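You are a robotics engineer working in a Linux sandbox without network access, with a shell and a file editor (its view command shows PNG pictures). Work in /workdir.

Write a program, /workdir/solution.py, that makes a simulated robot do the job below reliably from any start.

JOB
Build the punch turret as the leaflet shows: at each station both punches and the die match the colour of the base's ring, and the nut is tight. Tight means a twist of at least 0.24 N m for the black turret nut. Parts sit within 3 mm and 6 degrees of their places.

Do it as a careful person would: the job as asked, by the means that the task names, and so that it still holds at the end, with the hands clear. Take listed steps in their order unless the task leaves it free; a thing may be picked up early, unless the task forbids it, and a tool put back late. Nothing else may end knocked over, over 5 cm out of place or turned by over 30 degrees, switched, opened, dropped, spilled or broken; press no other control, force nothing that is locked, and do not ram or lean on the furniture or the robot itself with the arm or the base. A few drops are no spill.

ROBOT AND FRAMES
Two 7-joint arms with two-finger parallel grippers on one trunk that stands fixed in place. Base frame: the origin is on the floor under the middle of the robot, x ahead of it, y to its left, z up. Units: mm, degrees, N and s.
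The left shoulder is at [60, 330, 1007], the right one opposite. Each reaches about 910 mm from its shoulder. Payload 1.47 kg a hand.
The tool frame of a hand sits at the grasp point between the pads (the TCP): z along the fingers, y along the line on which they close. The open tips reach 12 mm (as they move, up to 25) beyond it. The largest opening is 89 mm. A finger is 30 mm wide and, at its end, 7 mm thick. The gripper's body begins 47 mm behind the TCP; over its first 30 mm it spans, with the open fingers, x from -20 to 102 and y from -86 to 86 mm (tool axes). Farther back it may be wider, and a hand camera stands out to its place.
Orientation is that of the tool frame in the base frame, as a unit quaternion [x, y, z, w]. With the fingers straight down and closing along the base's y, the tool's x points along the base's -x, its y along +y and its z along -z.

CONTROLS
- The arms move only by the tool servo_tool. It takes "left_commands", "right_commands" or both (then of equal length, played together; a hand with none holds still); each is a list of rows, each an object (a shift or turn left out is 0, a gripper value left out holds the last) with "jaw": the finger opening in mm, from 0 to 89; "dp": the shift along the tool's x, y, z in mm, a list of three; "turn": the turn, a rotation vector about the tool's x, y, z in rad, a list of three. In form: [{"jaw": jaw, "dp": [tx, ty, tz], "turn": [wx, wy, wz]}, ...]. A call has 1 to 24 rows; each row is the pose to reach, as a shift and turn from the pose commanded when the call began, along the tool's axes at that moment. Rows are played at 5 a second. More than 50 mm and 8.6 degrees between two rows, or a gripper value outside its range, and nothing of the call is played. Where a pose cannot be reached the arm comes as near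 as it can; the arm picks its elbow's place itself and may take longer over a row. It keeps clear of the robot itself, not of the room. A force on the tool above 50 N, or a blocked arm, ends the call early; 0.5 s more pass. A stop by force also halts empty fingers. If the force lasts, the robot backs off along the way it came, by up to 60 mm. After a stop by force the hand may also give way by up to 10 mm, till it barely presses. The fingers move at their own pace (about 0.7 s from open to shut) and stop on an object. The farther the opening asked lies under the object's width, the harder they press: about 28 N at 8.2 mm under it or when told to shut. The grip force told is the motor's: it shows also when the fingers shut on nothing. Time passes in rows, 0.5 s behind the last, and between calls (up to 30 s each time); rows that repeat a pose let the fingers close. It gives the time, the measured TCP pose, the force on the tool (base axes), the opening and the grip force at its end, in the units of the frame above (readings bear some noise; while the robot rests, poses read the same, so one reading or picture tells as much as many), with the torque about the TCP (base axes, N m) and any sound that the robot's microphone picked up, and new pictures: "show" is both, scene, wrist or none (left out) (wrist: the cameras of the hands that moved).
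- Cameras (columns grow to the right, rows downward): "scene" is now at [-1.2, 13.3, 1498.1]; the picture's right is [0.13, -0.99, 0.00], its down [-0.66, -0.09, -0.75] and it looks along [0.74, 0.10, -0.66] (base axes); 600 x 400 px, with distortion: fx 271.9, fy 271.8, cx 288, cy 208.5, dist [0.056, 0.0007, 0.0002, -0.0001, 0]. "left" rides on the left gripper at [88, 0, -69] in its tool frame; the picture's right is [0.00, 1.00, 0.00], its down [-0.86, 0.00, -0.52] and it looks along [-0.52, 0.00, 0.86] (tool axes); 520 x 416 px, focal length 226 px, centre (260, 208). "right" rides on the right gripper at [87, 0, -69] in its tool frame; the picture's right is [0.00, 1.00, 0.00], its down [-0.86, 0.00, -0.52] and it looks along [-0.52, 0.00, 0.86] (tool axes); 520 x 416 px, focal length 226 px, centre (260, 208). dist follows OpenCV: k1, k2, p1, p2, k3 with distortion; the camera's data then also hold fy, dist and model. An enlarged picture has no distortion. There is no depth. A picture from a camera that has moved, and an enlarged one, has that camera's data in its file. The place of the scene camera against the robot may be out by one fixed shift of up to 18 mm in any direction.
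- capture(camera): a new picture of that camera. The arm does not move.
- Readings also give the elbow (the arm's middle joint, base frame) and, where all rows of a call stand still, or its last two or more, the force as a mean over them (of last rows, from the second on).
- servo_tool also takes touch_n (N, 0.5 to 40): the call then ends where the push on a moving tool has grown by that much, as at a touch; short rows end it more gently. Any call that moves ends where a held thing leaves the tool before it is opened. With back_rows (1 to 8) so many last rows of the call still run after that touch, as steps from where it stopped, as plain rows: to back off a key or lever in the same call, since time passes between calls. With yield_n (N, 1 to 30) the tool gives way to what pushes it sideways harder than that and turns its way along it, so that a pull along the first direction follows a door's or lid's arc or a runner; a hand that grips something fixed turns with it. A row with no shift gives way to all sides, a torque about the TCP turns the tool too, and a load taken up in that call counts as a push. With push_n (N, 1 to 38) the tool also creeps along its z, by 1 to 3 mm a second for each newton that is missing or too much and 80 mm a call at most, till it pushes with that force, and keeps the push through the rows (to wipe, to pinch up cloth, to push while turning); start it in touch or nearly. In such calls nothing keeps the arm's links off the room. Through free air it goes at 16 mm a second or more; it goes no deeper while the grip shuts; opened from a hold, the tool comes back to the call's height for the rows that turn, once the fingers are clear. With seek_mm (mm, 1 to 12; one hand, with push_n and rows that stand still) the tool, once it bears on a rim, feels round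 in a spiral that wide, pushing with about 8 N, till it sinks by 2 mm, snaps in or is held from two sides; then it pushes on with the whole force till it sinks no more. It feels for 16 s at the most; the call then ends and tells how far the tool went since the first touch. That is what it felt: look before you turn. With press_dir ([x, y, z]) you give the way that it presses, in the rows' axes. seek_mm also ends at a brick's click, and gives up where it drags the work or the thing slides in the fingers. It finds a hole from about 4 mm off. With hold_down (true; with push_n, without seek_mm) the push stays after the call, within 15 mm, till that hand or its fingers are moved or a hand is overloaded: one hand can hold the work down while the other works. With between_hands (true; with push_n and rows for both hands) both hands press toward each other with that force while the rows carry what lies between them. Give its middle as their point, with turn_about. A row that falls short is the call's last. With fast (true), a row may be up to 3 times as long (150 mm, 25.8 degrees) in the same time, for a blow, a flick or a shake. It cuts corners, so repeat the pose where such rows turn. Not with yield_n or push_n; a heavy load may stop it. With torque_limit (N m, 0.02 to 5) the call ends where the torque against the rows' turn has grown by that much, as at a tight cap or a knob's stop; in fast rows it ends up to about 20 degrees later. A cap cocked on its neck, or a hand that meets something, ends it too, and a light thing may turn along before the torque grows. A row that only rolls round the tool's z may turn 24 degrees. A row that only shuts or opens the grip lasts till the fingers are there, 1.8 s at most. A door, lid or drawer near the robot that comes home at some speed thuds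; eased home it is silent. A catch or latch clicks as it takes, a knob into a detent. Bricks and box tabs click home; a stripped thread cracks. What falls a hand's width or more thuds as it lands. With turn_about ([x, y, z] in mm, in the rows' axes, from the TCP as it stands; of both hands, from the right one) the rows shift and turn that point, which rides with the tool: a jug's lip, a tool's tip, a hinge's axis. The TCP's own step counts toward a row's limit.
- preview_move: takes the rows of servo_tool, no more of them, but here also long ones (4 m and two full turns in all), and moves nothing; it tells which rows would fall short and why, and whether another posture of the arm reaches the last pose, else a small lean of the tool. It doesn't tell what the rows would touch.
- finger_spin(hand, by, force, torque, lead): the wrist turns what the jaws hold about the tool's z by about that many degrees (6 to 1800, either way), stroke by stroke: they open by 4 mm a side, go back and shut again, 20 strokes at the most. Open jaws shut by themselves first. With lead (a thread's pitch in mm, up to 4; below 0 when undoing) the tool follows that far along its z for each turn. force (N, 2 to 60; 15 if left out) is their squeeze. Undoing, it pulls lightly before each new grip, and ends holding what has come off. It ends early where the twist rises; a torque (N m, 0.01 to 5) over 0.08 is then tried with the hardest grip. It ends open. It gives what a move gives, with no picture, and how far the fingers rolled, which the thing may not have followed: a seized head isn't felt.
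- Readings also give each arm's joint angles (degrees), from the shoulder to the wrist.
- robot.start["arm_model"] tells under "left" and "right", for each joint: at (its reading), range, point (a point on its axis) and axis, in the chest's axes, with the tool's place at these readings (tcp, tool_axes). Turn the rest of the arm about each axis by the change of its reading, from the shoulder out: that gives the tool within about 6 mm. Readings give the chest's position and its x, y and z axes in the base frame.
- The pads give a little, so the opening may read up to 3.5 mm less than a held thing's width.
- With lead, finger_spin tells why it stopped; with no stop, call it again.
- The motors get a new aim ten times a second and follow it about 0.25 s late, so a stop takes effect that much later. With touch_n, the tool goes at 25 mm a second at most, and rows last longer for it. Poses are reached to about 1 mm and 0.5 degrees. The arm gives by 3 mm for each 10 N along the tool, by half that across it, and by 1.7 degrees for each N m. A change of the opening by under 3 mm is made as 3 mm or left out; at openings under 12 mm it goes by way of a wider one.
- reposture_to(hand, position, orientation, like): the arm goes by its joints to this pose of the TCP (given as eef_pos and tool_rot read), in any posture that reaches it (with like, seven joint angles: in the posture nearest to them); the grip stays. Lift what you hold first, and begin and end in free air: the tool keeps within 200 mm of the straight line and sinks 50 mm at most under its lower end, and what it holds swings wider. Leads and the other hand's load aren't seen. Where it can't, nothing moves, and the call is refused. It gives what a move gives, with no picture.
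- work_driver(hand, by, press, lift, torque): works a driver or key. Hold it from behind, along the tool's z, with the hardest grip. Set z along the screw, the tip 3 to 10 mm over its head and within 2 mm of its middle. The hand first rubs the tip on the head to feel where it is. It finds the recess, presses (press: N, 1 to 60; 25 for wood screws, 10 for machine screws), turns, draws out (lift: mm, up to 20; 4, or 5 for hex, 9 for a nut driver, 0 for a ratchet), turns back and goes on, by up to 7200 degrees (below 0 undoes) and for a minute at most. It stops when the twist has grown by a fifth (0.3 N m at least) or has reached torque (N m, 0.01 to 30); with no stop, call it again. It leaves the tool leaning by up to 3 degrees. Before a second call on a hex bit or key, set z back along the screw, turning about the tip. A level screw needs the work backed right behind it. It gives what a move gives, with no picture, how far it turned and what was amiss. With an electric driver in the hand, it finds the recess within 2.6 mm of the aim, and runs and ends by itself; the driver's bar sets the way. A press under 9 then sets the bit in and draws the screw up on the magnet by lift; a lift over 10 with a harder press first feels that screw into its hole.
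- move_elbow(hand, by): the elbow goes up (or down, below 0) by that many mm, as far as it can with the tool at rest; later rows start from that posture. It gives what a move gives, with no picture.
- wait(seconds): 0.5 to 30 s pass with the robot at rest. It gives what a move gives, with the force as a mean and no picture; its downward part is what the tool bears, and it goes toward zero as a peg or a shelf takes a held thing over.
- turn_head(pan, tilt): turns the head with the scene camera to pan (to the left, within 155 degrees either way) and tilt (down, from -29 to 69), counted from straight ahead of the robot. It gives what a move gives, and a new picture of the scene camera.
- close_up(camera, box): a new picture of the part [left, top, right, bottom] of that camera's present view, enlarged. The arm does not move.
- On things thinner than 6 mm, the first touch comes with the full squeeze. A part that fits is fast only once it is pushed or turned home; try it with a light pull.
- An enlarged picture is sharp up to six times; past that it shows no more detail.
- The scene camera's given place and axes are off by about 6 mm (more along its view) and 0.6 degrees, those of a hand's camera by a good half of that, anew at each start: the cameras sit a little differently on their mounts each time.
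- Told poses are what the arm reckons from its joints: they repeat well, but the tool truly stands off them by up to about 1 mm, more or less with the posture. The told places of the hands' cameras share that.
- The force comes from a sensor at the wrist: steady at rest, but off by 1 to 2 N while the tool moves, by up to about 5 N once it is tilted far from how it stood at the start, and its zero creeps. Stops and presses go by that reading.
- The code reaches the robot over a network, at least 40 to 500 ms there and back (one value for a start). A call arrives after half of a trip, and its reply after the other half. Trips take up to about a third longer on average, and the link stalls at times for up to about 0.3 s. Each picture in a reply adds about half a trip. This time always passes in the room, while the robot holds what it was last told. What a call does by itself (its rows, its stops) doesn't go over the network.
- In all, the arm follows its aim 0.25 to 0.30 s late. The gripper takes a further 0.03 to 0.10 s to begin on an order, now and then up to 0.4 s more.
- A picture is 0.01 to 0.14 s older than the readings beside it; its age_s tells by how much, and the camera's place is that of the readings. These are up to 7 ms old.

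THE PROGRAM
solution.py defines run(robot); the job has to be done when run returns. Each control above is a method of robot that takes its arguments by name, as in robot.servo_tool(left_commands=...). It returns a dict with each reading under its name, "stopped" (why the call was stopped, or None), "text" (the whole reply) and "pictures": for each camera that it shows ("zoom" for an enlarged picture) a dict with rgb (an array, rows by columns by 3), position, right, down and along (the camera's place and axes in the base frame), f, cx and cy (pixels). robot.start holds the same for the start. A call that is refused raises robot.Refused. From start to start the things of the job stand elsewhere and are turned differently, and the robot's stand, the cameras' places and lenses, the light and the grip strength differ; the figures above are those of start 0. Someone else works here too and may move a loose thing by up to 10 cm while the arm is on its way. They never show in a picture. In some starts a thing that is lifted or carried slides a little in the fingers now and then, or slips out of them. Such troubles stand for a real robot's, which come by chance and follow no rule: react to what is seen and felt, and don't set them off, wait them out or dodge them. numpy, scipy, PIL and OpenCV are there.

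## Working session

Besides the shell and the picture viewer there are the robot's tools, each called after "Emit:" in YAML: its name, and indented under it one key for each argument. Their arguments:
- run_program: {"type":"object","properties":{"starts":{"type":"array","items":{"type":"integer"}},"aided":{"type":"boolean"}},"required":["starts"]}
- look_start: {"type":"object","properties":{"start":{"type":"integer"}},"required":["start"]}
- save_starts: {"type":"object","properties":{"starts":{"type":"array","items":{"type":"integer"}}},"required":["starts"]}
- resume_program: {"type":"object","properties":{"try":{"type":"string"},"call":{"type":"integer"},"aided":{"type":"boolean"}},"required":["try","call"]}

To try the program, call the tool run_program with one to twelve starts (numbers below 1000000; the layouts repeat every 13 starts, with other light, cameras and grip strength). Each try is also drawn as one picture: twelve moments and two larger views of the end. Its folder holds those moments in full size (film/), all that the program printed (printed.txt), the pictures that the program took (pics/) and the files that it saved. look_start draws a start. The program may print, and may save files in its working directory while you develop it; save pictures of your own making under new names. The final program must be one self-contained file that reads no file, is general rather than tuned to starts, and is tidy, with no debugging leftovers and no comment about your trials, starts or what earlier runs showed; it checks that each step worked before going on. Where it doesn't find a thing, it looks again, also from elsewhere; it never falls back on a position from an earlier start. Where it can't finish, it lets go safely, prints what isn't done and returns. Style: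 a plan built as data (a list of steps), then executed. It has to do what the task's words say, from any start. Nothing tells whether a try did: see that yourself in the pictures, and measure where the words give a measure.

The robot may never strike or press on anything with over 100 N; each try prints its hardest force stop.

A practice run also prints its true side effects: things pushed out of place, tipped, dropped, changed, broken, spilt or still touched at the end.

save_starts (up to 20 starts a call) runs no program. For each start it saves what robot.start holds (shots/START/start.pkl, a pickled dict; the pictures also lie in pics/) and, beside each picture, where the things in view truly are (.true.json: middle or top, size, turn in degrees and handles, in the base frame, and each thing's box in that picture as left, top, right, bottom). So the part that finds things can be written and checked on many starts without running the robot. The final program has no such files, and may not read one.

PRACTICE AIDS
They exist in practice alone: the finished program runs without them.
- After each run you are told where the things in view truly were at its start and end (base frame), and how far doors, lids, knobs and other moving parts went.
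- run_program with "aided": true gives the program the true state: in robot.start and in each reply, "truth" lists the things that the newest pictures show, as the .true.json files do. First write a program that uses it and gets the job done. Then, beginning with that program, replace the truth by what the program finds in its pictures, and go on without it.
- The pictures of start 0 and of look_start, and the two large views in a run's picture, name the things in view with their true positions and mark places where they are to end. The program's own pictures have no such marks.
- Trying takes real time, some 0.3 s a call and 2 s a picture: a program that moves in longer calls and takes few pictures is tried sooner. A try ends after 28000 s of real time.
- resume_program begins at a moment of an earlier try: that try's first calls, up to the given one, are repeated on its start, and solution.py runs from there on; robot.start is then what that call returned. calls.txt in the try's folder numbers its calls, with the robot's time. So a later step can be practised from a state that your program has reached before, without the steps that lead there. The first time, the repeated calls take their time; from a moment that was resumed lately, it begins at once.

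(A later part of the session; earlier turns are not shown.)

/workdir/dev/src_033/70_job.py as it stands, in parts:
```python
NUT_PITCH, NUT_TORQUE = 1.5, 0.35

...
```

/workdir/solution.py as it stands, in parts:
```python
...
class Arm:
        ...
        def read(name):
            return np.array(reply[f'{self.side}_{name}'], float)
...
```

Emit:
run_program:
  starts: [1013,2016,2017,2018,2019,2020,2021,2022,2023,2024,2025,2027]

```text
start 1013: the program ran to its end; ended at 1169 s after 754 calls; force stops 0; side effects: none; picture: runs/035_start1013/film.png
truly, at the start (base frame, mm): turret base middle [669.0, 103.0, 998.0], turned -79.0 degrees; silver die table middle [521.0, 322.0, 924.0], turned -81.0 degrees; blue punch guide middle [689.0, 350.0, 918.0], turned -81.0 degrees; brass turret spacer middle [828.0, 332.0, 921.0], turned -81.0 degrees; green lower punch middle [560.0, -85.0, 943.0], turned -75.0 degrees; green die middle [487.0, -105.0, 909.0], turned -75.0 degrees; green upper punch middle [642.0, -63.0, 945.0], turned -75.0 degrees; red lower punch middle [592.0, -205.0, 943.0], turned -75.0 degrees; red die middle [519.0, -225.0, 909.0], turned -75.0 degrees; red upper punch middle [674.0, -183.0, 945.0], turned -75.0 degrees; green lower punch middle [576.0, -145.0, 943.0], turned -75.0 degrees; green die middle [503.0, -165.0, 909.0], turned -75.0 degrees; green upper punch middle [658.0, -123.0, 945.0], turned -75.0 degrees; red lower punch middle [608.0, -265.0, 943.0], turned -75.0 degrees; red die middle [535.0, -285.0, 909.0], turned -75.0 degrees; red upper punch middle [690.0, -243.0, 945.0], turned -75.0 degrees
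truly, at the end (base frame, mm): turret base middle [577.0, 100.0, 998.0], turned -93.0 degrees; silver die table middle [577.0, 100.0, 993.0], turned -93.0 degrees; blue punch guide middle [577.0, 100.0, 1078.0], turned -93.0 degrees; brass turret spacer middle [577.0, 100.0, 1039.0], turned -84.0 degrees; green lower punch middle [546.0, 135.0, 949.0], turned -83.0 degrees; green die middle [545.0, 135.0, 992.0], turned -83.0 degrees; green upper punch middle [545.0, 135.0, 1045.0], turned -130.0 degrees; red lower punch middle [611.0, 131.0, 949.0], turned -145.0 degrees; red die middle [611.0, 131.0, 992.0], turned -98.0 degrees; red upper punch middle [542.0, 68.0, 1045.0], turned -87.0 degrees; green lower punch middle [609.0, 65.0, 949.0], turned -24.0 degrees; green die middle [608.0, 65.0, 992.0], turned -40.0 degrees; green upper punch middle [608.0, 66.0, 1045.0], turned -70.0 degrees; red lower punch middle [542.0, 68.0, 949.0], turned -93.0 degrees; red die middle [542.0, 68.0, 992.0], turned -93.0 degrees; red upper punch middle [611.0, 131.0, 1045.0], turned -94.0 degrees
Setback: the nut is not where it was
The turret is built.

start 2016: the program ran to its end; ended at 1117 s after 763 calls; force stops 0; side effects: none; picture: runs/035_start2016/film.png
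truly, at the start (base frame, mm): turret base middle [584.0, 91.0, 998.0], turned -103.0 degrees; silver die table middle [544.0, 332.0, 924.0], turned -87.0 degrees; blue punch guide middle [714.0, 342.0, 918.0], turned -87.0 degrees; brass turret spacer middle [851.0, 310.0, 921.0], turned -87.0 degrees; green lower punch middle [554.0, -94.0, 943.0], turned -78.0 degrees; green die middle [481.0, -110.0, 909.0], turned -78.0 degrees; green upper punch middle [637.0, -76.0, 945.0], turned -78.0 degrees; red lower punch middle [580.0, -215.0, 943.0], turned -78.0 degrees; red die middle [506.0, -231.0, 909.0], turned -78.0 degrees; red upper punch middle [663.0, -198.0, 945.0], turned -78.0 degrees; green lower punch middle [567.0, -155.0, 943.0], turned -78.0 degrees; green die middle [494.0, -170.0, 909.0], turned -78.0 degrees; green upper punch middle [650.0, -137.0, 945.0], turned -78.0 degrees; red lower punch middle [593.0, -276.0, 943.0], turned -78.0 degrees; red die middle [519.0, -292.0, 909.0], turned -78.0 degrees; red upper punch middle [676.0, -258.0, 945.0], turned -78.0 degrees
truly, at the end (base frame, mm): turret base middle [580.0, 95.0, 998.0], turned -94.0 degrees; silver die table middle [580.0, 96.0, 993.0], turned -94.0 degrees; blue punch guide middle [580.0, 96.0, 1078.0], turned -94.0 degrees; brass turret spacer middle [579.0, 96.0, 1039.0], turned -91.0 degrees; green lower punch middle [549.0, 131.0, 949.0], turned -87.0 degrees; green die middle [549.0, 131.0, 992.0], turned -84.0 degrees; green upper punch middle [549.0, 131.0, 1045.0], turned -133.0 degrees; red lower punch middle [615.0, 126.0, 949.0], turned -147.0 degrees; red die middle [615.0, 127.0, 992.0], turned -133.0 degrees; red upper punch middle [545.0, 64.0, 1045.0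], turned -81.0 degrees; green lower punch middle [611.0, 60.0, 949.0], turned -28.0 degrees; green die middle [611.0, 60.0, 992.0], turned -44.0 degrees; green upper punch middle [611.0, 60.0, 1045.0], turned -71.0 degrees; red lower punch middle [544.0, 65.0, 949.0], turned -86.0 degrees; red die middle [544.0, 65.0, 992.0], turned -99.0 degrees; red upper punch middle [615.0, 127.0, 1045.0], turned -73.0 degrees
The turret is built.

start 2017: the program ran to its end; ended at 1075 s after 737 calls; force stops 0; side effects: none; picture: runs/035_start2017/film.png
truly, at the start (base frame, mm): turret base middle [585.0, 110.0, 998.0], turned -87.0 degrees; silver die table middle [513.0, 306.0, 924.0], turned -87.0 degrees; blue punch guide middle [683.0, 315.0, 918.0], turned -87.0 degrees; brass turret spacer middle [820.0, 281.0, 921.0], turned -87.0 degrees; green lower punch middle [588.0, -76.0, 943.0], turned -88.0 degrees; green die middle [513.0, -79.0, 909.0], turned -88.0 degrees; green upper punch middle [673.0, -72.0, 945.0], turned -88.0 degrees; red lower punch middle [593.0, -200.0, 943.0], turned -88.0 degrees; red die middle [518.0, -202.0, 909.0], turned -88.0 degrees; red upper punch middle [678.0, -196.0, 945.0], turned -88.0 degrees; green lower punch middle [591.0, -138.0, 943.0], turned -88.0 degrees; green die middle [516.0, -140.0, 909.0], turned -88.0 degrees; green upper punch middle [676.0, -134.0, 945.0], turned -88.0 degrees; red lower punch middle [596.0, -261.0, 943.0], turned -88.0 degrees; red die middle [521.0, -264.0, 909.0], turned -88.0 degrees; red upper punch middle [681.0, -258.0, 945.0], turned -88.0 degrees
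truly, at the end (base frame, mm): turret base middle [577.0, 100.0, 998.0], turned -92.0 degrees; silver die table middle [577.0, 100.0, 993.0], turned -92.0 degrees; blue punch guide middle [577.0, 100.0, 1078.0], turned -92.0 degrees; brass turret spacer middle [578.0, 100.0, 1039.0], turned -89.0 degrees; green lower punch middle [545.0, 135.0, 949.0], turned -81.0 degrees; green die middle [546.0, 134.0, 992.0], turned -100.0 degrees; green upper punch middle [546.0, 134.0, 1045.0], turned -133.0 degrees; red lower punch middle [612.0, 132.0, 949.0], turned -152.0 degrees; red die middle [612.0, 132.0, 992.0], turned -147.0 degrees; red upper punch middle [543.0, 68.0, 1045.0], turned -97.0 degrees; green lower punch middle [609.0, 65.0, 949.0], turned -4.0 degrees; green die middle [609.0, 65.0, 992.0], turned -43.0 degrees; green upper punch middle [609.0, 65.0, 1045.0], turned -70.0 degrees; red lower punch middle [543.0, 68.0, 949.0], turned -95.0 degrees; red die middle [543.0, 68.0, 992.0], turned -108.0 degrees; red upper punch middle [612.0, 132.0, 1045.0], turned -132.0 degrees
The turret is built.

start 2018: the program ran to its end; ended at 1135 s after 775 calls; force stops 0; side effects: none; picture: runs/035_start2018/film.png
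truly, at the start (base frame, mm): turret base middle [645.0, 85.0, 998.0], turned -73.0 degrees; silver die table middle [549.0, 346.0, 924.0], turned -95.0 degrees; blue punch guide middle [718.0, 331.0, 918.0], turned -95.0 degrees; brass turret spacer middle [849.0, 279.0, 921.0], turned -95.0 degrees; green lower punch middle [581.0, -88.0, 943.0], turned -95.0 degrees; green die middle [506.0, -81.0, 909.0], turned -95.0 degrees; green upper punch middle [666.0, -96.0, 945.0], turned -95.0 degrees; red lower punch middle [569.0, -211.0, 943.0], turned -95.0 degrees; red die middle [495.0, -204.0, 909.0], turned -95.0 degrees; red upper punch middle [654.0, -219.0, 945.0], turned -95.0 degrees; green lower punch middle [575.0, -150.0, 943.0], turned -95.0 degrees; green die middle [501.0, -143.0, 909.0], turned -95.0 degrees; green upper punch middle [660.0, -158.0, 945.0], turned -95.0 degrees; red lower punch middle [564.0, -273.0, 943.0], turned -95.0 degrees; red die middle [489.0, -266.0, 909.0], turned -95.0 degrees; red upper punch middle [648.0, -281.0, 945.0], turned -95.0 degrees
truly, at the end (base frame, mm): turret base middle [576.0, 96.0, 998.0], turned -93.0 degrees; silver die table middle [576.0, 96.0, 993.0], turned -93.0 degrees; blue punch guide middle [576.0, 96.0, 1078.0], turned -94.0 degrees; brass turret spacer middle [577.0, 96.0, 1039.0], turned -99.0 degrees; green lower punch middle [545.0, 131.0, 949.0], turned -104.0 degrees; green die middle [545.0, 131.0, 992.0], turned -93.0 degrees; green upper punch middle [546.0, 131.0, 1045.0], turned -150.0 degrees; red lower punch middle [611.0, 127.0, 949.0], turned -164.0 degrees; red die middle [611.0, 127.0, 992.0], turned -153.0 degrees; red upper punch middle [541.0, 65.0, 1045.0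], turned -62.0 degrees; green lower punch middle [607.0, 61.0, 949.0], turned -3.0 degrees; green die middle [607.0, 60.0, 992.0], turned -99.0 degrees; green upper punch middle [607.0, 60.0, 1045.0], turned -72.0 degrees; red lower punch middle [542.0, 65.0, 949.0], turned -103.0 degrees; red die middle [541.0, 65.0, 992.0], turned -110.0 degrees; red upper punch middle [612.0, 127.0, 1045.0], turned -97.0 degrees
Setback: the die table slipped out of the left hand
The turret is built.

start 2019: the program ran to its end; ended at 1165 s after 740 calls; force stops 0; side effects: none; picture: runs/035_start2019/film.png
truly, at the start (base frame, mm): turret base middle [611.0, 87.0, 998.0], turned -72.0 degrees; silver die table middle [550.0, 339.0, 924.0], turned -98.0 degrees; blue punch guide middle [718.0, 316.0, 918.0], turned -98.0 degrees; brass turret spacer middle [846.0, 258.0, 921.0], turned -98.0 degrees; green lower punch middle [573.0, -81.0, 943.0], turned -90.0 degrees; green die middle [498.0, -80.0, 909.0], turned -90.0 degrees; green upper punch middle [658.0, -81.0, 945.0], turned -90.0 degrees; red lower punch middle [572.0, -205.0, 943.0], turned -90.0 degrees; red die middle [497.0, -204.0, 909.0], turned -90.0 degrees; red upper punch middle [657.0, -205.0, 945.0], turned -90.0 degrees; green lower punch middle [573.0, -143.0, 943.0], turned -90.0 degrees; green die middle [498.0, -142.0, 909.0], turned -90.0 degrees; green upper punch middle [658.0, -143.0, 945.0], turned -90.0 degrees; red lower punch middle [572.0, -267.0, 943.0], turned -90.0 degrees; red die middle [497.0, -266.0, 909.0], turned -90.0 degrees; red upper punch middle [657.0, -267.0, 945.0], turned -90.0 degrees
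truly, at the end (base frame, mm): turret base middle [581.0, 90.0, 998.0], turned -94.0 degrees; silver die table middle [581.0, 90.0, 993.0], turned -94.0 degrees; blue punch guide middle [581.0, 90.0, 1078.0], turned -93.0 degrees; brass turret spacer middle [581.0, 90.0, 1039.0], turned -102.0 degrees; green lower punch middle [551.0, 125.0, 949.0], turned -99.0 degrees; green die middle [551.0, 125.0, 992.0], turned -94.0 degrees; green upper punch middle [550.0, 125.0, 1045.0], turned -142.0 degrees; red lower punch middle [617.0, 121.0, 949.0], turned -159.0 degrees; red die middle [617.0, 121.0, 992.0], turned -143.0 degrees; red upper punch middle [547.0, 59.0, 1045.0], turned -86.0 degrees; green lower punch middle [612.0, 55.0, 949.0], turned -9.0 degrees; green die middle [612.0, 54.0, 992.0], turned -94.0 degrees; green upper punch middle [612.0, 55.0, 1045.0], turned -84.0 degrees; red lower punch middle [546.0, 59.0, 949.0], turned -100.0 degrees; red die middle [546.0, 59.0, 992.0], turned -100.0 degrees; red upper punch middle [617.0, 121.0, 1045.0], turned -103.0 degrees
The turret is built.

start 2020: the program ran to its end; ended at 1148 s after 732 calls; force stops 0; side effects: none; picture: runs/035_start2020/film.png
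truly, at the start (base frame, mm): turret base middle [663.0, 91.0, 998.0], turned -99.0 degrees; silver die table middle [563.0, 316.0, 924.0], turned -87.0 degrees; blue punch guide middle [733.0, 324.0, 918.0], turned -87.0 degrees; brass turret spacer middle [870.0, 291.0, 921.0], turned -87.0 degrees; green lower punch middle [561.0, -84.0, 943.0], turned -88.0 degrees; green die middle [486.0, -88.0, 909.0], turned -88.0 degrees; green upper punch middle [646.0, -81.0, 945.0], turned -88.0 degrees; red lower punch middle [566.0, -208.0, 943.0], turned -88.0 degrees; red die middle [491.0, -211.0, 909.0], turned -88.0 degrees; red upper punch middle [651.0, -205.0, 945.0], turned -88.0 degrees; green lower punch middle [563.0, -146.0, 943.0], turned -88.0 degrees; green die middle [489.0, -150.0, 909.0], turned -88.0 degrees; green upper punch middle [648.0, -143.0, 945.0], turned -88.0 degrees; red lower punch middle [569.0, -270.0, 943.0], turned -88.0 degrees; red die middle [494.0, -273.0, 909.0], turned -88.0 degrees; red upper punch middle [653.0, -267.0, 945.0], turned -88.0 degrees
truly, at the end (base frame, mm): turret base middle [578.0, 98.0, 998.0], turned -93.0 degrees; silver die table middle [578.0, 98.0, 993.0], turned -93.0 degrees; blue punch guide middle [578.0, 98.0, 1078.0], turned -92.0 degrees; brass turret spacer middle [579.0, 98.0, 1039.0], turned -90.0 degrees; green lower punch middle [547.0, 134.0, 949.0], turned -101.0 degrees; green die middle [546.0, 133.0, 992.0], turned -83.0 degrees; green upper punch middle [546.0, 133.0, 1045.0], turned -133.0 degrees; red lower punch middle [613.0, 130.0, 949.0], turned -155.0 degrees; red die middle [613.0, 130.0, 992.0], turned -148.0 degrees; red upper punch middle [543.0, 66.0, 1045.0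], turned -87.0 degrees; green lower punch middle [610.0, 64.0, 949.0], turned -26.0 degrees; green die middle [610.0, 64.0, 992.0], turned -42.0 degrees; green upper punch middle [610.0, 64.0, 1045.0], turned -77.0 degrees; red lower punch middle [543.0, 67.0, 949.0], turned -95.0 degrees; red die middle [543.0, 67.0, 992.0], turned -96.0 degrees; red upper punch middle [612.0, 130.0, 1045.0], turned -73.0 degrees
The turret is built.

start 2021: the program ran to its end; ended at 1145 s after 720 calls; force stops 0; side effects: none; picture: runs/035_start2021/film.png
truly, at the start (base frame, mm): turret base middle [584.0, 109.0, 998.0], turned -113.0 degrees; silver die table middle [527.0, 321.0, 924.0], turned -81.0 degrees; blue punch guide middle [694.0, 348.0, 918.0], turned -81.0 degrees; brass turret spacer middle [834.0, 329.0, 921.0], turned -81.0 degrees; green lower punch middle [555.0, -62.0, 943.0], turned -88.0 degrees; green die middle [480.0, -65.0, 909.0], turned -88.0 degrees; green upper punch middle [640.0, -58.0, 945.0], turned -88.0 degrees; red lower punch middle [560.0, -186.0, 943.0], turned -88.0 degrees; red die middle [485.0, -188.0, 909.0], turned -88.0 degrees; red upper punch middle [645.0, -182.0, 945.0], turned -88.0 degrees; green lower punch middle [557.0, -124.0, 943.0], turned -88.0 degrees; green die middle [482.0, -126.0, 909.0], turned -88.0 degrees; green upper punch middle [642.0, -120.0, 945.0], turned -88.0 degrees; red lower punch middle [562.0, -247.0, 943.0], turned -88.0 degrees; red die middle [487.0, -250.0, 909.0], turned -88.0 degrees; red upper punch middle [647.0, -244.0, 945.0], turned -88.0 degrees
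truly, at the end (base frame, mm): turret base middle [574.0, 104.0, 998.0], turned -95.0 degrees; silver die table middle [575.0, 104.0, 993.0], turned -95.0 degrees; blue punch guide middle [575.0, 104.0, 1078.0], turned -95.0 degrees; brass turret spacer middle [575.0, 104.0, 1039.0], turned -86.0 degrees; green lower punch middle [545.0, 140.0, 949.0], turned -113.0 degrees; green die middle [545.0, 140.0, 992.0], turned -86.0 degrees; green upper punch middle [545.0, 140.0, 1045.0], turned -149.0 degrees; red lower punch middle [611.0, 133.0, 949.0], turned -157.0 degrees; red die middle [611.0, 134.0, 992.0], turned -145.0 degrees; red upper punch middle [539.0, 74.0, 1045.0], turned -101.0 degrees; green lower punch middle [605.0, 68.0, 949.0], turned -83.0 degrees; green die middle [605.0, 68.0, 992.0], turned -46.0 degrees; green upper punch middle [605.0, 68.0, 1045.0], turned -76.0 degrees; red lower punch middle [539.0, 74.0, 949.0], turned -88.0 degrees; red die middle [539.0, 74.0, 992.0], turned -111.0 degrees; red upper punch middle [611.0, 134.0, 1045.0], turned -131.0 degrees
The turret is built.

start 2022: the program ran to its end; ended at 1095 s after 756 calls; force stops 0; side effects: none; picture: runs/035_start2022/film.png
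truly, at the start (base frame, mm): turret base middle [619.0, 105.0, 998.0], turned -85.0 degrees; silver die table middle [564.0, 327.0, 924.0], turned -84.0 degrees; blue punch guide middle [733.0, 345.0, 918.0], turned -84.0 degrees; brass turret spacer middle [872.0, 320.0, 921.0], turned -84.0 degrees; green lower punch middle [615.0, -73.0, 943.0], turned -103.0 degrees; green die middle [542.0, -55.0, 909.0], turned -103.0 degrees; green upper punch middle [697.0, -93.0, 945.0], turned -103.0 degrees; red lower punch middle [586.0, -193.0, 943.0], turned -103.0 degrees; red die middle [513.0, -176.0, 909.0], turned -103.0 degrees; red upper punch middle [669.0, -213.0, 945.0], turned -103.0 degrees; green lower punch middle [600.0, -133.0, 943.0], turned -103.0 degrees; green die middle [527.0, -116.0, 909.0], turned -103.0 degrees; green upper punch middle [683.0, -153.0, 945.0], turned -103.0 degrees; red lower punch middle [572.0, -254.0, 943.0], turned -103.0 degrees; red die middle [499.0, -236.0, 909.0], turned -103.0 degrees; red upper punch middle [654.0, -273.0, 945.0], turned -103.0 degrees
truly, at the end (base frame, mm): turret base middle [578.0, 101.0, 998.0], turned -92.0 degrees; silver die table middle [578.0, 100.0, 993.0], turned -92.0 degrees; blue punch guide middle [578.0, 101.0, 1078.0], turned -92.0 degrees; brass turret spacer middle [578.0, 100.0, 1039.0], turned -96.0 degrees; green lower punch middle [546.0, 135.0, 949.0], turned -95.0 degrees; green die middle [546.0, 135.0, 992.0], turned -138.0 degrees; green upper punch middle [546.0, 135.0, 1045.0], turned -148.0 degrees; red lower punch middle [612.0, 132.0, 949.0], turned -171.0 degrees; red die middle [612.0, 132.0, 992.0], turned -175.0 degrees; red upper punch middle [544.0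, 69.0, 1045.0], turned -75.0 degrees; green lower punch middle [610.0, 66.0, 949.0], turned 34.0 degrees; green die middle [610.0, 66.0, 992.0], turned -92.0 degrees; green upper punch middle [610.0, 67.0, 1045.0], turned -74.0 degrees; red lower punch middle [543.0, 69.0, 949.0], turned -71.0 degrees; red die middle [544.0, 69.0, 992.0], turned -92.0 degrees; red upper punch middle [612.0, 133.0, 1045.0], turned -178.0 degrees
The turret is built.

start 2023: the program ran to its end; ended at 1170 s after 746 calls; force stops 0; side effects: none; picture: runs/035_start2023/film.png
truly, at the start (base frame, mm): turret base middle [626.0, 99.0, 998.0], turned -81.0 degrees; silver die table middle [550.0, 293.0, 924.0], turned -90.0 degrees; blue punch guide middle [720.0, 292.0, 918.0], turned -90.0 degrees; brass turret spacer middle [854.0, 252.0, 921.0], turned -90.0 degrees; green lower punch middle [628.0, -78.0, 943.0], turned -109.0 degrees; green die middle [557.0, -53.0, 909.0], turned -109.0 degrees; green upper punch middle [708.0, -106.0, 945.0], turned -109.0 degrees; red lower punch middle [587.0, -195.0, 943.0], turned -109.0 degrees; red die middle [516.0, -171.0, 909.0], turned -109.0 degrees; red upper punch middle [667.0, -223.0, 945.0], turned -109.0 degrees; green lower punch middle [607.0, -137.0, 943.0], turned -109.0 degrees; green die middle [536.0, -112.0, 909.0], turned -109.0 degrees; green upper punch middle [688.0, -164.0, 945.0], turned -109.0 degrees; red lower punch middle [567.0, -254.0, 943.0], turned -109.0 degrees; red die middle [496.0, -229.0, 909.0], turned -109.0 degrees; red upper punch middle [647.0, -282.0, 945.0], turned -109.0 degrees
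truly, at the end (base frame, mm): turret base middle [576.0, 99.0, 998.0], turned -93.0 degrees; silver die table middle [576.0, 99.0, 993.0], turned -94.0 degrees; blue punch guide middle [576.0, 99.0, 1078.0], turned -93.0 degrees; brass turret spacer middle [576.0, 99.0, 1039.0], turned -94.0 degrees; green lower punch middle [545.0, 134.0, 949.0], turned -103.0 degrees; green die middle [544.0, 134.0, 992.0], turned -133.0 degrees; green upper punch middle [544.0, 134.0, 1045.0], turned -150.0 degrees; red lower punch middle [611.0, 130.0, 949.0], turned -177.0 degrees; red die middle [611.0, 131.0, 992.0], turned -178.0 degrees; red upper punch middle [541.0, 68.0, 1045.0], turned -84.0 degrees; green lower punch middle [608.0, 64.0, 949.0], turned 28.0 degrees; green die middle [607.0, 65.0, 992.0], turned -38.0 degrees; green upper punch middle [608.0, 65.0, 1045.0], turned -77.0 degrees; red lower punch middle [541.0, 68.0, 949.0], turned -78.0 degrees; red die middle [541.0, 68.0, 992.0], turned -98.0 degrees; red upper punch middle [610.0, 131.0, 1045.0], turned -105.0 degrees
The turret is built.

start 2024: the program ran to its end; ended at 1319 s after 851 calls; force stops 0; side effects: none; picture: runs/035_start2024/film.png
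truly, at the start (base frame, mm): turret base middle [652.0, 86.0, 998.0], turned -96.0 degrees; silver die table middle [507.0, 307.0, 924.0], turned -87.0 degrees; blue punch guide middle [676.0, 316.0, 918.0], turned -87.0 degrees; brass turret spacer middle [813.0, 283.0, 921.0], turned -87.0 degrees; green lower punch middle [574.0, -102.0, 943.0], turned -92.0 degrees; green die middle [499.0, -99.0, 909.0], turned -92.0 degrees; green upper punch middle [659.0, -105.0, 945.0], turned -92.0 degrees; red lower punch middle [569.0, -225.0, 943.0], turned -92.0 degrees; red die middle [494.0, -223.0, 909.0], turned -92.0 degrees; red upper punch middle [654.0, -229.0, 945.0], turned -92.0 degrees; green lower punch middle [571.0, -164.0, 943.0], turned -92.0 degrees; green die middle [497.0, -161.0, 909.0], turned -92.0 degrees; green upper punch middle [656.0, -167.0, 945.0], turned -92.0 degrees; red lower punch middle [567.0, -287.0, 943.0], turned -92.0 degrees; red die middle [492.0, -285.0, 909.0], turned -92.0 degrees; red upper punch middle [652.0, -291.0, 945.0], turned -92.0 degrees
truly, at the end (base frame, mm): turret base middle [581.0, 93.0, 998.0], turned -95.0 degrees; silver die table middle [581.0, 93.0, 993.0], turned -96.0 degrees; blue punch guide middle [581.0, 93.0, 1078.0], turned -95.0 degrees; brass turret spacer middle [582.0, 93.0, 1039.0], turned -92.0 degrees; green lower punch middle [552.0, 130.0, 949.0], turned -98.0 degrees; green die middle [552.0, 130.0, 992.0], turned -92.0 degrees; green upper punch middle [551.0, 130.0, 1045.0], turned -131.0 degrees; red lower punch middle [617.0, 123.0, 949.0], turned -157.0 degrees; red die middle [617.0, 123.0, 992.0], turned -145.0 degrees; red upper punch middle [545.0, 64.0, 1045.0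], turned -63.0 degrees; green lower punch middle [611.0, 57.0, 949.0], turned 17.0 degrees; green die middle [611.0, 57.0, 992.0], turned -96.0 degrees; green upper punch middle [611.0, 57.0, 1045.0], turned -91.0 degrees; red lower punch middle [545.0, 64.0, 949.0], turned -103.0 degrees; red die middle [545.0, 64.0, 992.0], turned -116.0 degrees; red upper punch middle [618.0, 123.0, 1045.0], turned -134.0 degrees
Setback: the red die slipped out of the right hand
Setback: the red die is not where it was
Setback: the green upper punch slipped out of the right hand
The turret is built.

start 2025: the program ran to its end; ended at 1082 s after 738 calls; force stops 0; side effects: none; picture: runs/035_start2025/film.png
truly, at the start (base frame, mm): turret base middle [616.0, 100.0, 998.0], turned -87.0 degrees; silver die table middle [544.0, 371.0, 924.0], turned -100.0 degrees; blue punch guide middle [711.0, 340.0, 918.0], turned -100.0 degrees; brass turret spacer middle [836.0, 277.0, 921.0], turned -100.0 degrees; green lower punch middle [576.0, -54.0, 943.0], turned -82.0 degrees; green die middle [502.0, -65.0, 909.0], turned -82.0 degrees; green upper punch middle [660.0, -42.0, 945.0], turned -82.0 degrees; red lower punch middle [594.0, -177.0, 943.0], turned -82.0 degrees; red die middle [520.0, -188.0, 909.0], turned -82.0 degrees; red upper punch middle [678.0, -164.0, 945.0], turned -82.0 degrees; green lower punch middle [585.0, -115.0, 943.0], turned -82.0 degrees; green die middle [511.0, -126.0, 909.0], turned -82.0 degrees; green upper punch middle [669.0, -103.0, 945.0], turned -82.0 degrees; red lower punch middle [603.0, -238.0, 943.0], turned -82.0 degrees; red die middle [529.0, -249.0, 909.0], turned -82.0 degrees; red upper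 punch middle [687.0, -226.0, 945.0], turned -82.0 degrees
truly, at the end (base frame, mm): turret base middle [578.0, 100.0, 998.0], turned -93.0 degrees; silver die table middle [578.0, 99.0, 993.0], turned -93.0 degrees; blue punch guide middle [579.0, 99.0, 1078.0], turned -93.0 degrees; brass turret spacer middle [579.0, 100.0, 1039.0], turned -104.0 degrees; green lower punch middle [548.0, 135.0, 949.0], turned -75.0 degrees; green die middle [547.0, 135.0, 992.0], turned -89.0 degrees; green upper punch middle [547.0, 134.0, 1045.0], turned -150.0 degrees; red lower punch middle [614.0, 131.0, 949.0], turned -150.0 degrees; red die middle [614.0, 131.0, 992.0], turned -150.0 degrees; red upper punch middle [543.0, 68.0, 1045.0], turned -109.0 degrees; green lower punch middle [610.0, 65.0, 949.0], turned -95.0 degrees; green die middle [610.0, 64.0, 992.0], turned -93.0 degrees; green upper punch middle [610.0, 64.0, 1045.0], turned -73.0 degrees; red lower punch middle [543.0, 69.0, 949.0], turned -90.0 degrees; red die middle [543.0, 68.0, 992.0], turned -103.0 degrees; red upper punch middle [614.0, 131.0, 1045.0], turned -99.0 degrees
The turret is built.

start 2027: the program ran to its end; ended at 1381 s after 754 calls; force stops 0; side effects: none; picture: runs/035_start2027/film.png
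truly, at the start (base frame, mm): turret base middle [669.0, 103.0, 998.0], turned -79.0 degrees; silver die table middle [521.0, 322.0, 924.0], turned -81.0 degrees; blue punch guide middle [689.0, 350.0, 918.0], turned -81.0 degrees; brass turret spacer middle [828.0, 332.0, 921.0], turned -81.0 degrees; green lower punch middle [560.0, -85.0, 943.0], turned -75.0 degrees; green die middle [487.0, -105.0, 909.0], turned -75.0 degrees; green upper punch middle [642.0, -63.0, 945.0], turned -75.0 degrees; red lower punch middle [592.0, -205.0, 943.0], turned -75.0 degrees; red die middle [519.0, -225.0, 909.0], turned -75.0 degrees; red upper punch middle [674.0, -183.0, 945.0], turned -75.0 degrees; green lower punch middle [576.0, -145.0, 943.0], turned -75.0 degrees; green die middle [503.0, -165.0, 909.0], turned -75.0 degrees; green upper punch middle [658.0, -123.0, 945.0], turned -75.0 degrees; red lower punch middle [608.0, -265.0, 943.0], turned -75.0 degrees; red die middle [535.0, -285.0, 909.0], turned -75.0 degrees; red upper punch middle [690.0, -243.0, 945.0], turned -75.0 degrees
truly, at the end (base frame, mm): turret base middle [577.0, 98.0, 998.0], turned -94.0 degrees; silver die table middle [577.0, 98.0, 993.0], turned -94.0 degrees; blue punch guide middle [577.0, 98.0, 1078.0], turned -93.0 degrees; brass turret spacer middle [577.0, 98.0, 1039.0], turned -84.0 degrees; green lower punch middle [546.0, 133.0, 949.0], turned -69.0 degrees; green die middle [546.0, 133.0, 992.0], turned -84.0 degrees; green upper punch middle [546.0, 133.0, 1045.0], turned -132.0 degrees; red lower punch middle [612.0, 129.0, 949.0], turned -147.0 degrees; red die middle [612.0, 129.0, 992.0], turned -133.0 degrees; red upper punch middle [542.0, 67.0, 1045.0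], turned -83.0 degrees; green lower punch middle [608.0, 63.0, 949.0], turned -23.0 degrees; green die middle [608.0, 63.0, 992.0], turned -54.0 degrees; green upper punch middle [609.0, 63.0, 1045.0], turned -70.0 degrees; red lower punch middle [542.0, 67.0, 949.0], turned -73.0 degrees; red die middle [541.0, 67.0, 992.0], turned -94.0 degrees; red upper punch middle [613.0, 129.0, 1045.0], turned -66.0 degrees
Setback: the green die slipped out of the right hand
The turret is built.
```

```bash
cd /workdir; python3 dev/final_sheet2.py 035; python3 - <<'E'
import cv2,numpy as np
a=cv2.resize(cv2.imread('dev/a.png'),(960,576),interpolation=cv2.INTER_AREA); b=cv2.resize(cv2.imread('dev/b.png'),(960,576),interpolation=cv2.INTER_AREA)
cv2.imwrite('dev/c.png',np.hstack([a,b]))
E
grep -H Setback runs/03[45]_start*/printed.txt | cut -c10-; grep -c finger_spin runs/035_start*/calls.txt | cut -d: -f2 | tr '\n' ' '; cmp solution.py runs/035_start2027/solution.py && cmp solution.py dev/final_034.py && echo same; awk 'length>120' solution.py | wc -l; grep -n "#" solution.py | cut -c1-170
```

```text
start1002/printed.txt:Setback: the green upper punch slipped out of the left hand
start1003/printed.txt:Setback: the nut is not where it was
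start1006/printed.txt:Setback: the red upper punch slipped out of the right hand
start1007/printed.txt:Setback: the spacer is not where it was
start1007/printed.txt:Setback: the nut slipped out of the left hand
start1008/printed.txt:Setback: the green die is not where it was
start1013/printed.txt:Setback: the nut is not where it was
start2018/printed.txt:Setback: the die table slipped out of the left hand
start2024/printed.txt:Setback: the red die slipped out of the right hand
start2024/printed.txt:Setback: the red die is not where it was
start2024/printed.txt:Setback: the green upper punch slipped out of the right hand
start2027/printed.txt:Setback: the green die slipped out of the right hand
3 3 3 3 3 3 3 3 3 3 3 3 same
0
102:# solids: stacked cylinders (radius, bottom, top), measured from the foot; outlines: the cue that tells each
103:# from its background; circles and holes: (radius, height, cue inside or outside), round its axis or round
104:# each station; band: radius, bottom and top of the coloured band on its wall; square: height of the square hole.
128:# The pads' lowest corner is `low` over the part's foot, and the part's axis is `ahead` of the pads' middle.
131:# stock: height of the foot over the bench as the part is laid out, and what holds it there; plate and seat:
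132:# the plate that takes it and the height of its foot over that plate's; fall: how far it may sink into its
133:# seat by itself; grips: those for a part that stands, the usual one first; side_grips: those for one that lies.
400:# The gripper as tapered blocks in the tool frame: middle and half size at either end.
485:# A cue names the channel in which an edge shows, and its sign there: log brightness, red against green,
486:# blue against yellow, and either ring colour.  The last one stands for a step in any channel.
610:        # On a log scale a dark thing looks thinner than it is, so its steps are taken back to plain brightness.
623:# How well a pose explains a picture: the edges found less those missed, and the share found.
662:# A view of the base, the base's apparent pose in it, and the camera's displacement by given errors of the joints.
922:# Shares of a part's edges that a view shows.  The base's rings are plain to see, and two of them also fit
923:# in the wrong place; the die table's bare, chamfered edges are faint.
934:# Expected errors of a pose: three shifts and three turns.
1108:# Views of a hand camera: tilt and distance, for calibrating also the heading from the shoulder's line of sight.
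```

View /workdir/dev/c.png

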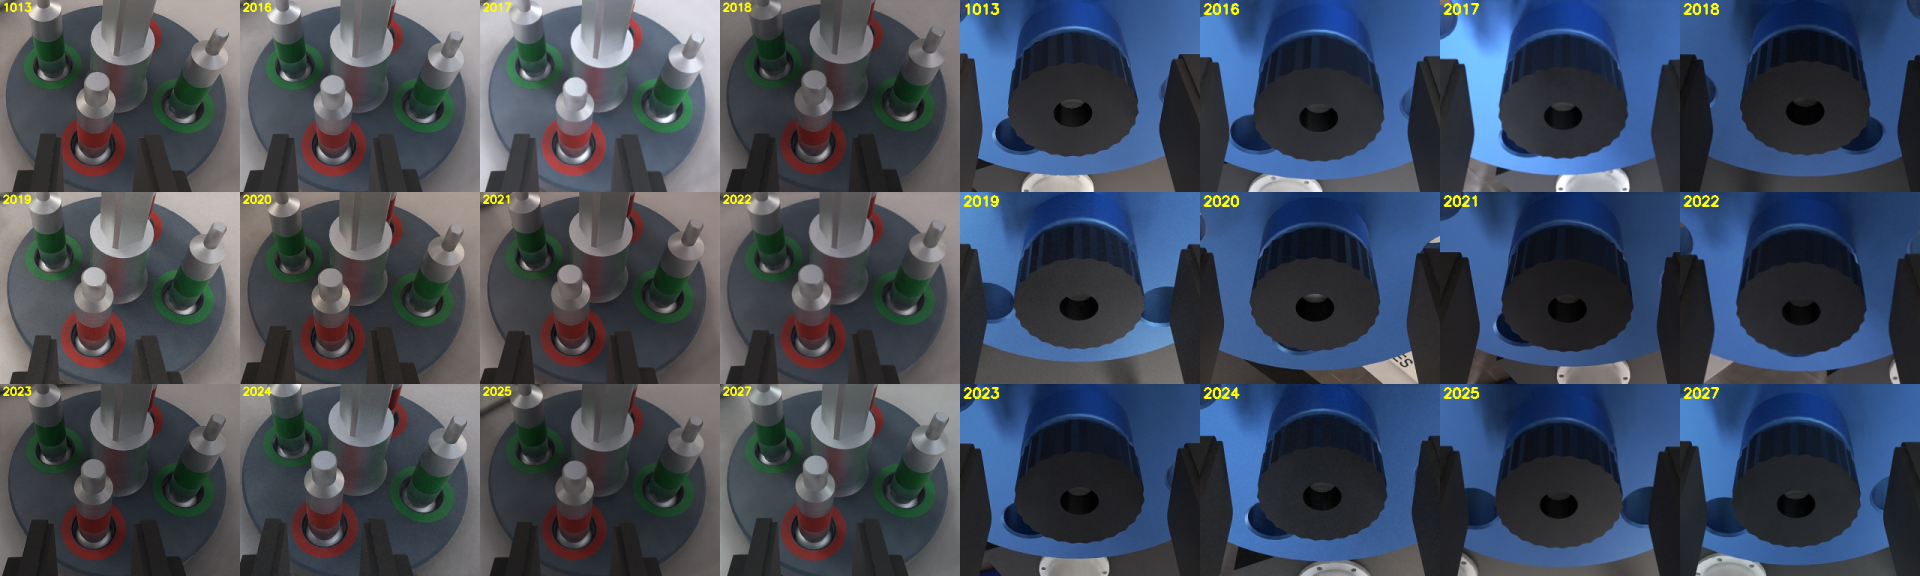

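```bash
cd /workdir; python3 - <<'E'
import ast,re,collections
s=open('solution.py').read(); t=ast.parse(s)
loads=collections.Counter(n.id for n in ast.walk(t) if isinstance(n,ast.Name) and isinstance(n.ctx,ast.Load))
attrs=collections.Counter(n.attr for n in ast.walk(t) if isinstance(n,ast.Attribute) and isinstance(n.ctx,ast.Load))
for n in t.body:
    if isinstance(n,ast.Assign):
        for x in ast.walk(n):
            if isinstance(x,ast.Name) and isinstance(x.ctx,ast.Store) and not loads[x.id]: print('global',x.id)
    if isinstance(n,(ast.Import,ast.ImportFrom)):
        for a in n.names:
            if not loads[a.asname or a.name]: print('import',a.name)
for n in ast.walk(t):
    if isinstance(n,(ast.FunctionDef,ast.ClassDef)) and not loads[n.name] and not attrs[n.name] and not n.name.startswith('__'): print('def',n.name)
    if isinstance(n,ast.Attribute) and isinstance(n.ctx,ast.Store) and not attrs[n.attr]: print('attr',n.attr)
    if isinstance(n,ast.FunctionDef):
        L={x.id for x in ast.walk(n) if isinstance(x,ast.Name) and isinstance(x.ctx,ast.Load)}
        S={x.id for x in ast.walk(n) if isinstance(x,ast.Name) and isinstance(x.ctx,ast.Store)}|{a.arg for a in n.args.args}
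        u=S-L-{'_','self'}
        if u: print('local',n.name,u)
E
```

```text
global NUT_PITCH
def run
local edges {'eye'}
```

```bash
cd /workdir; sed -i 's/^NUT_PITCH, NUT_TORQUE = 1.5, 0.35$/NUT_TORQUE = 0.35/' src/70_job.py; sh dev/mk.sh; diff solution.py dev/final_034.py; python3 -c "import solution; print(len(solution.PLAN),'steps')"
```

```text
1494c1494
< NUT_TORQUE = 0.35
---
> NUT_PITCH, NUT_TORQUE = 1.5, 0.35
23 steps
```

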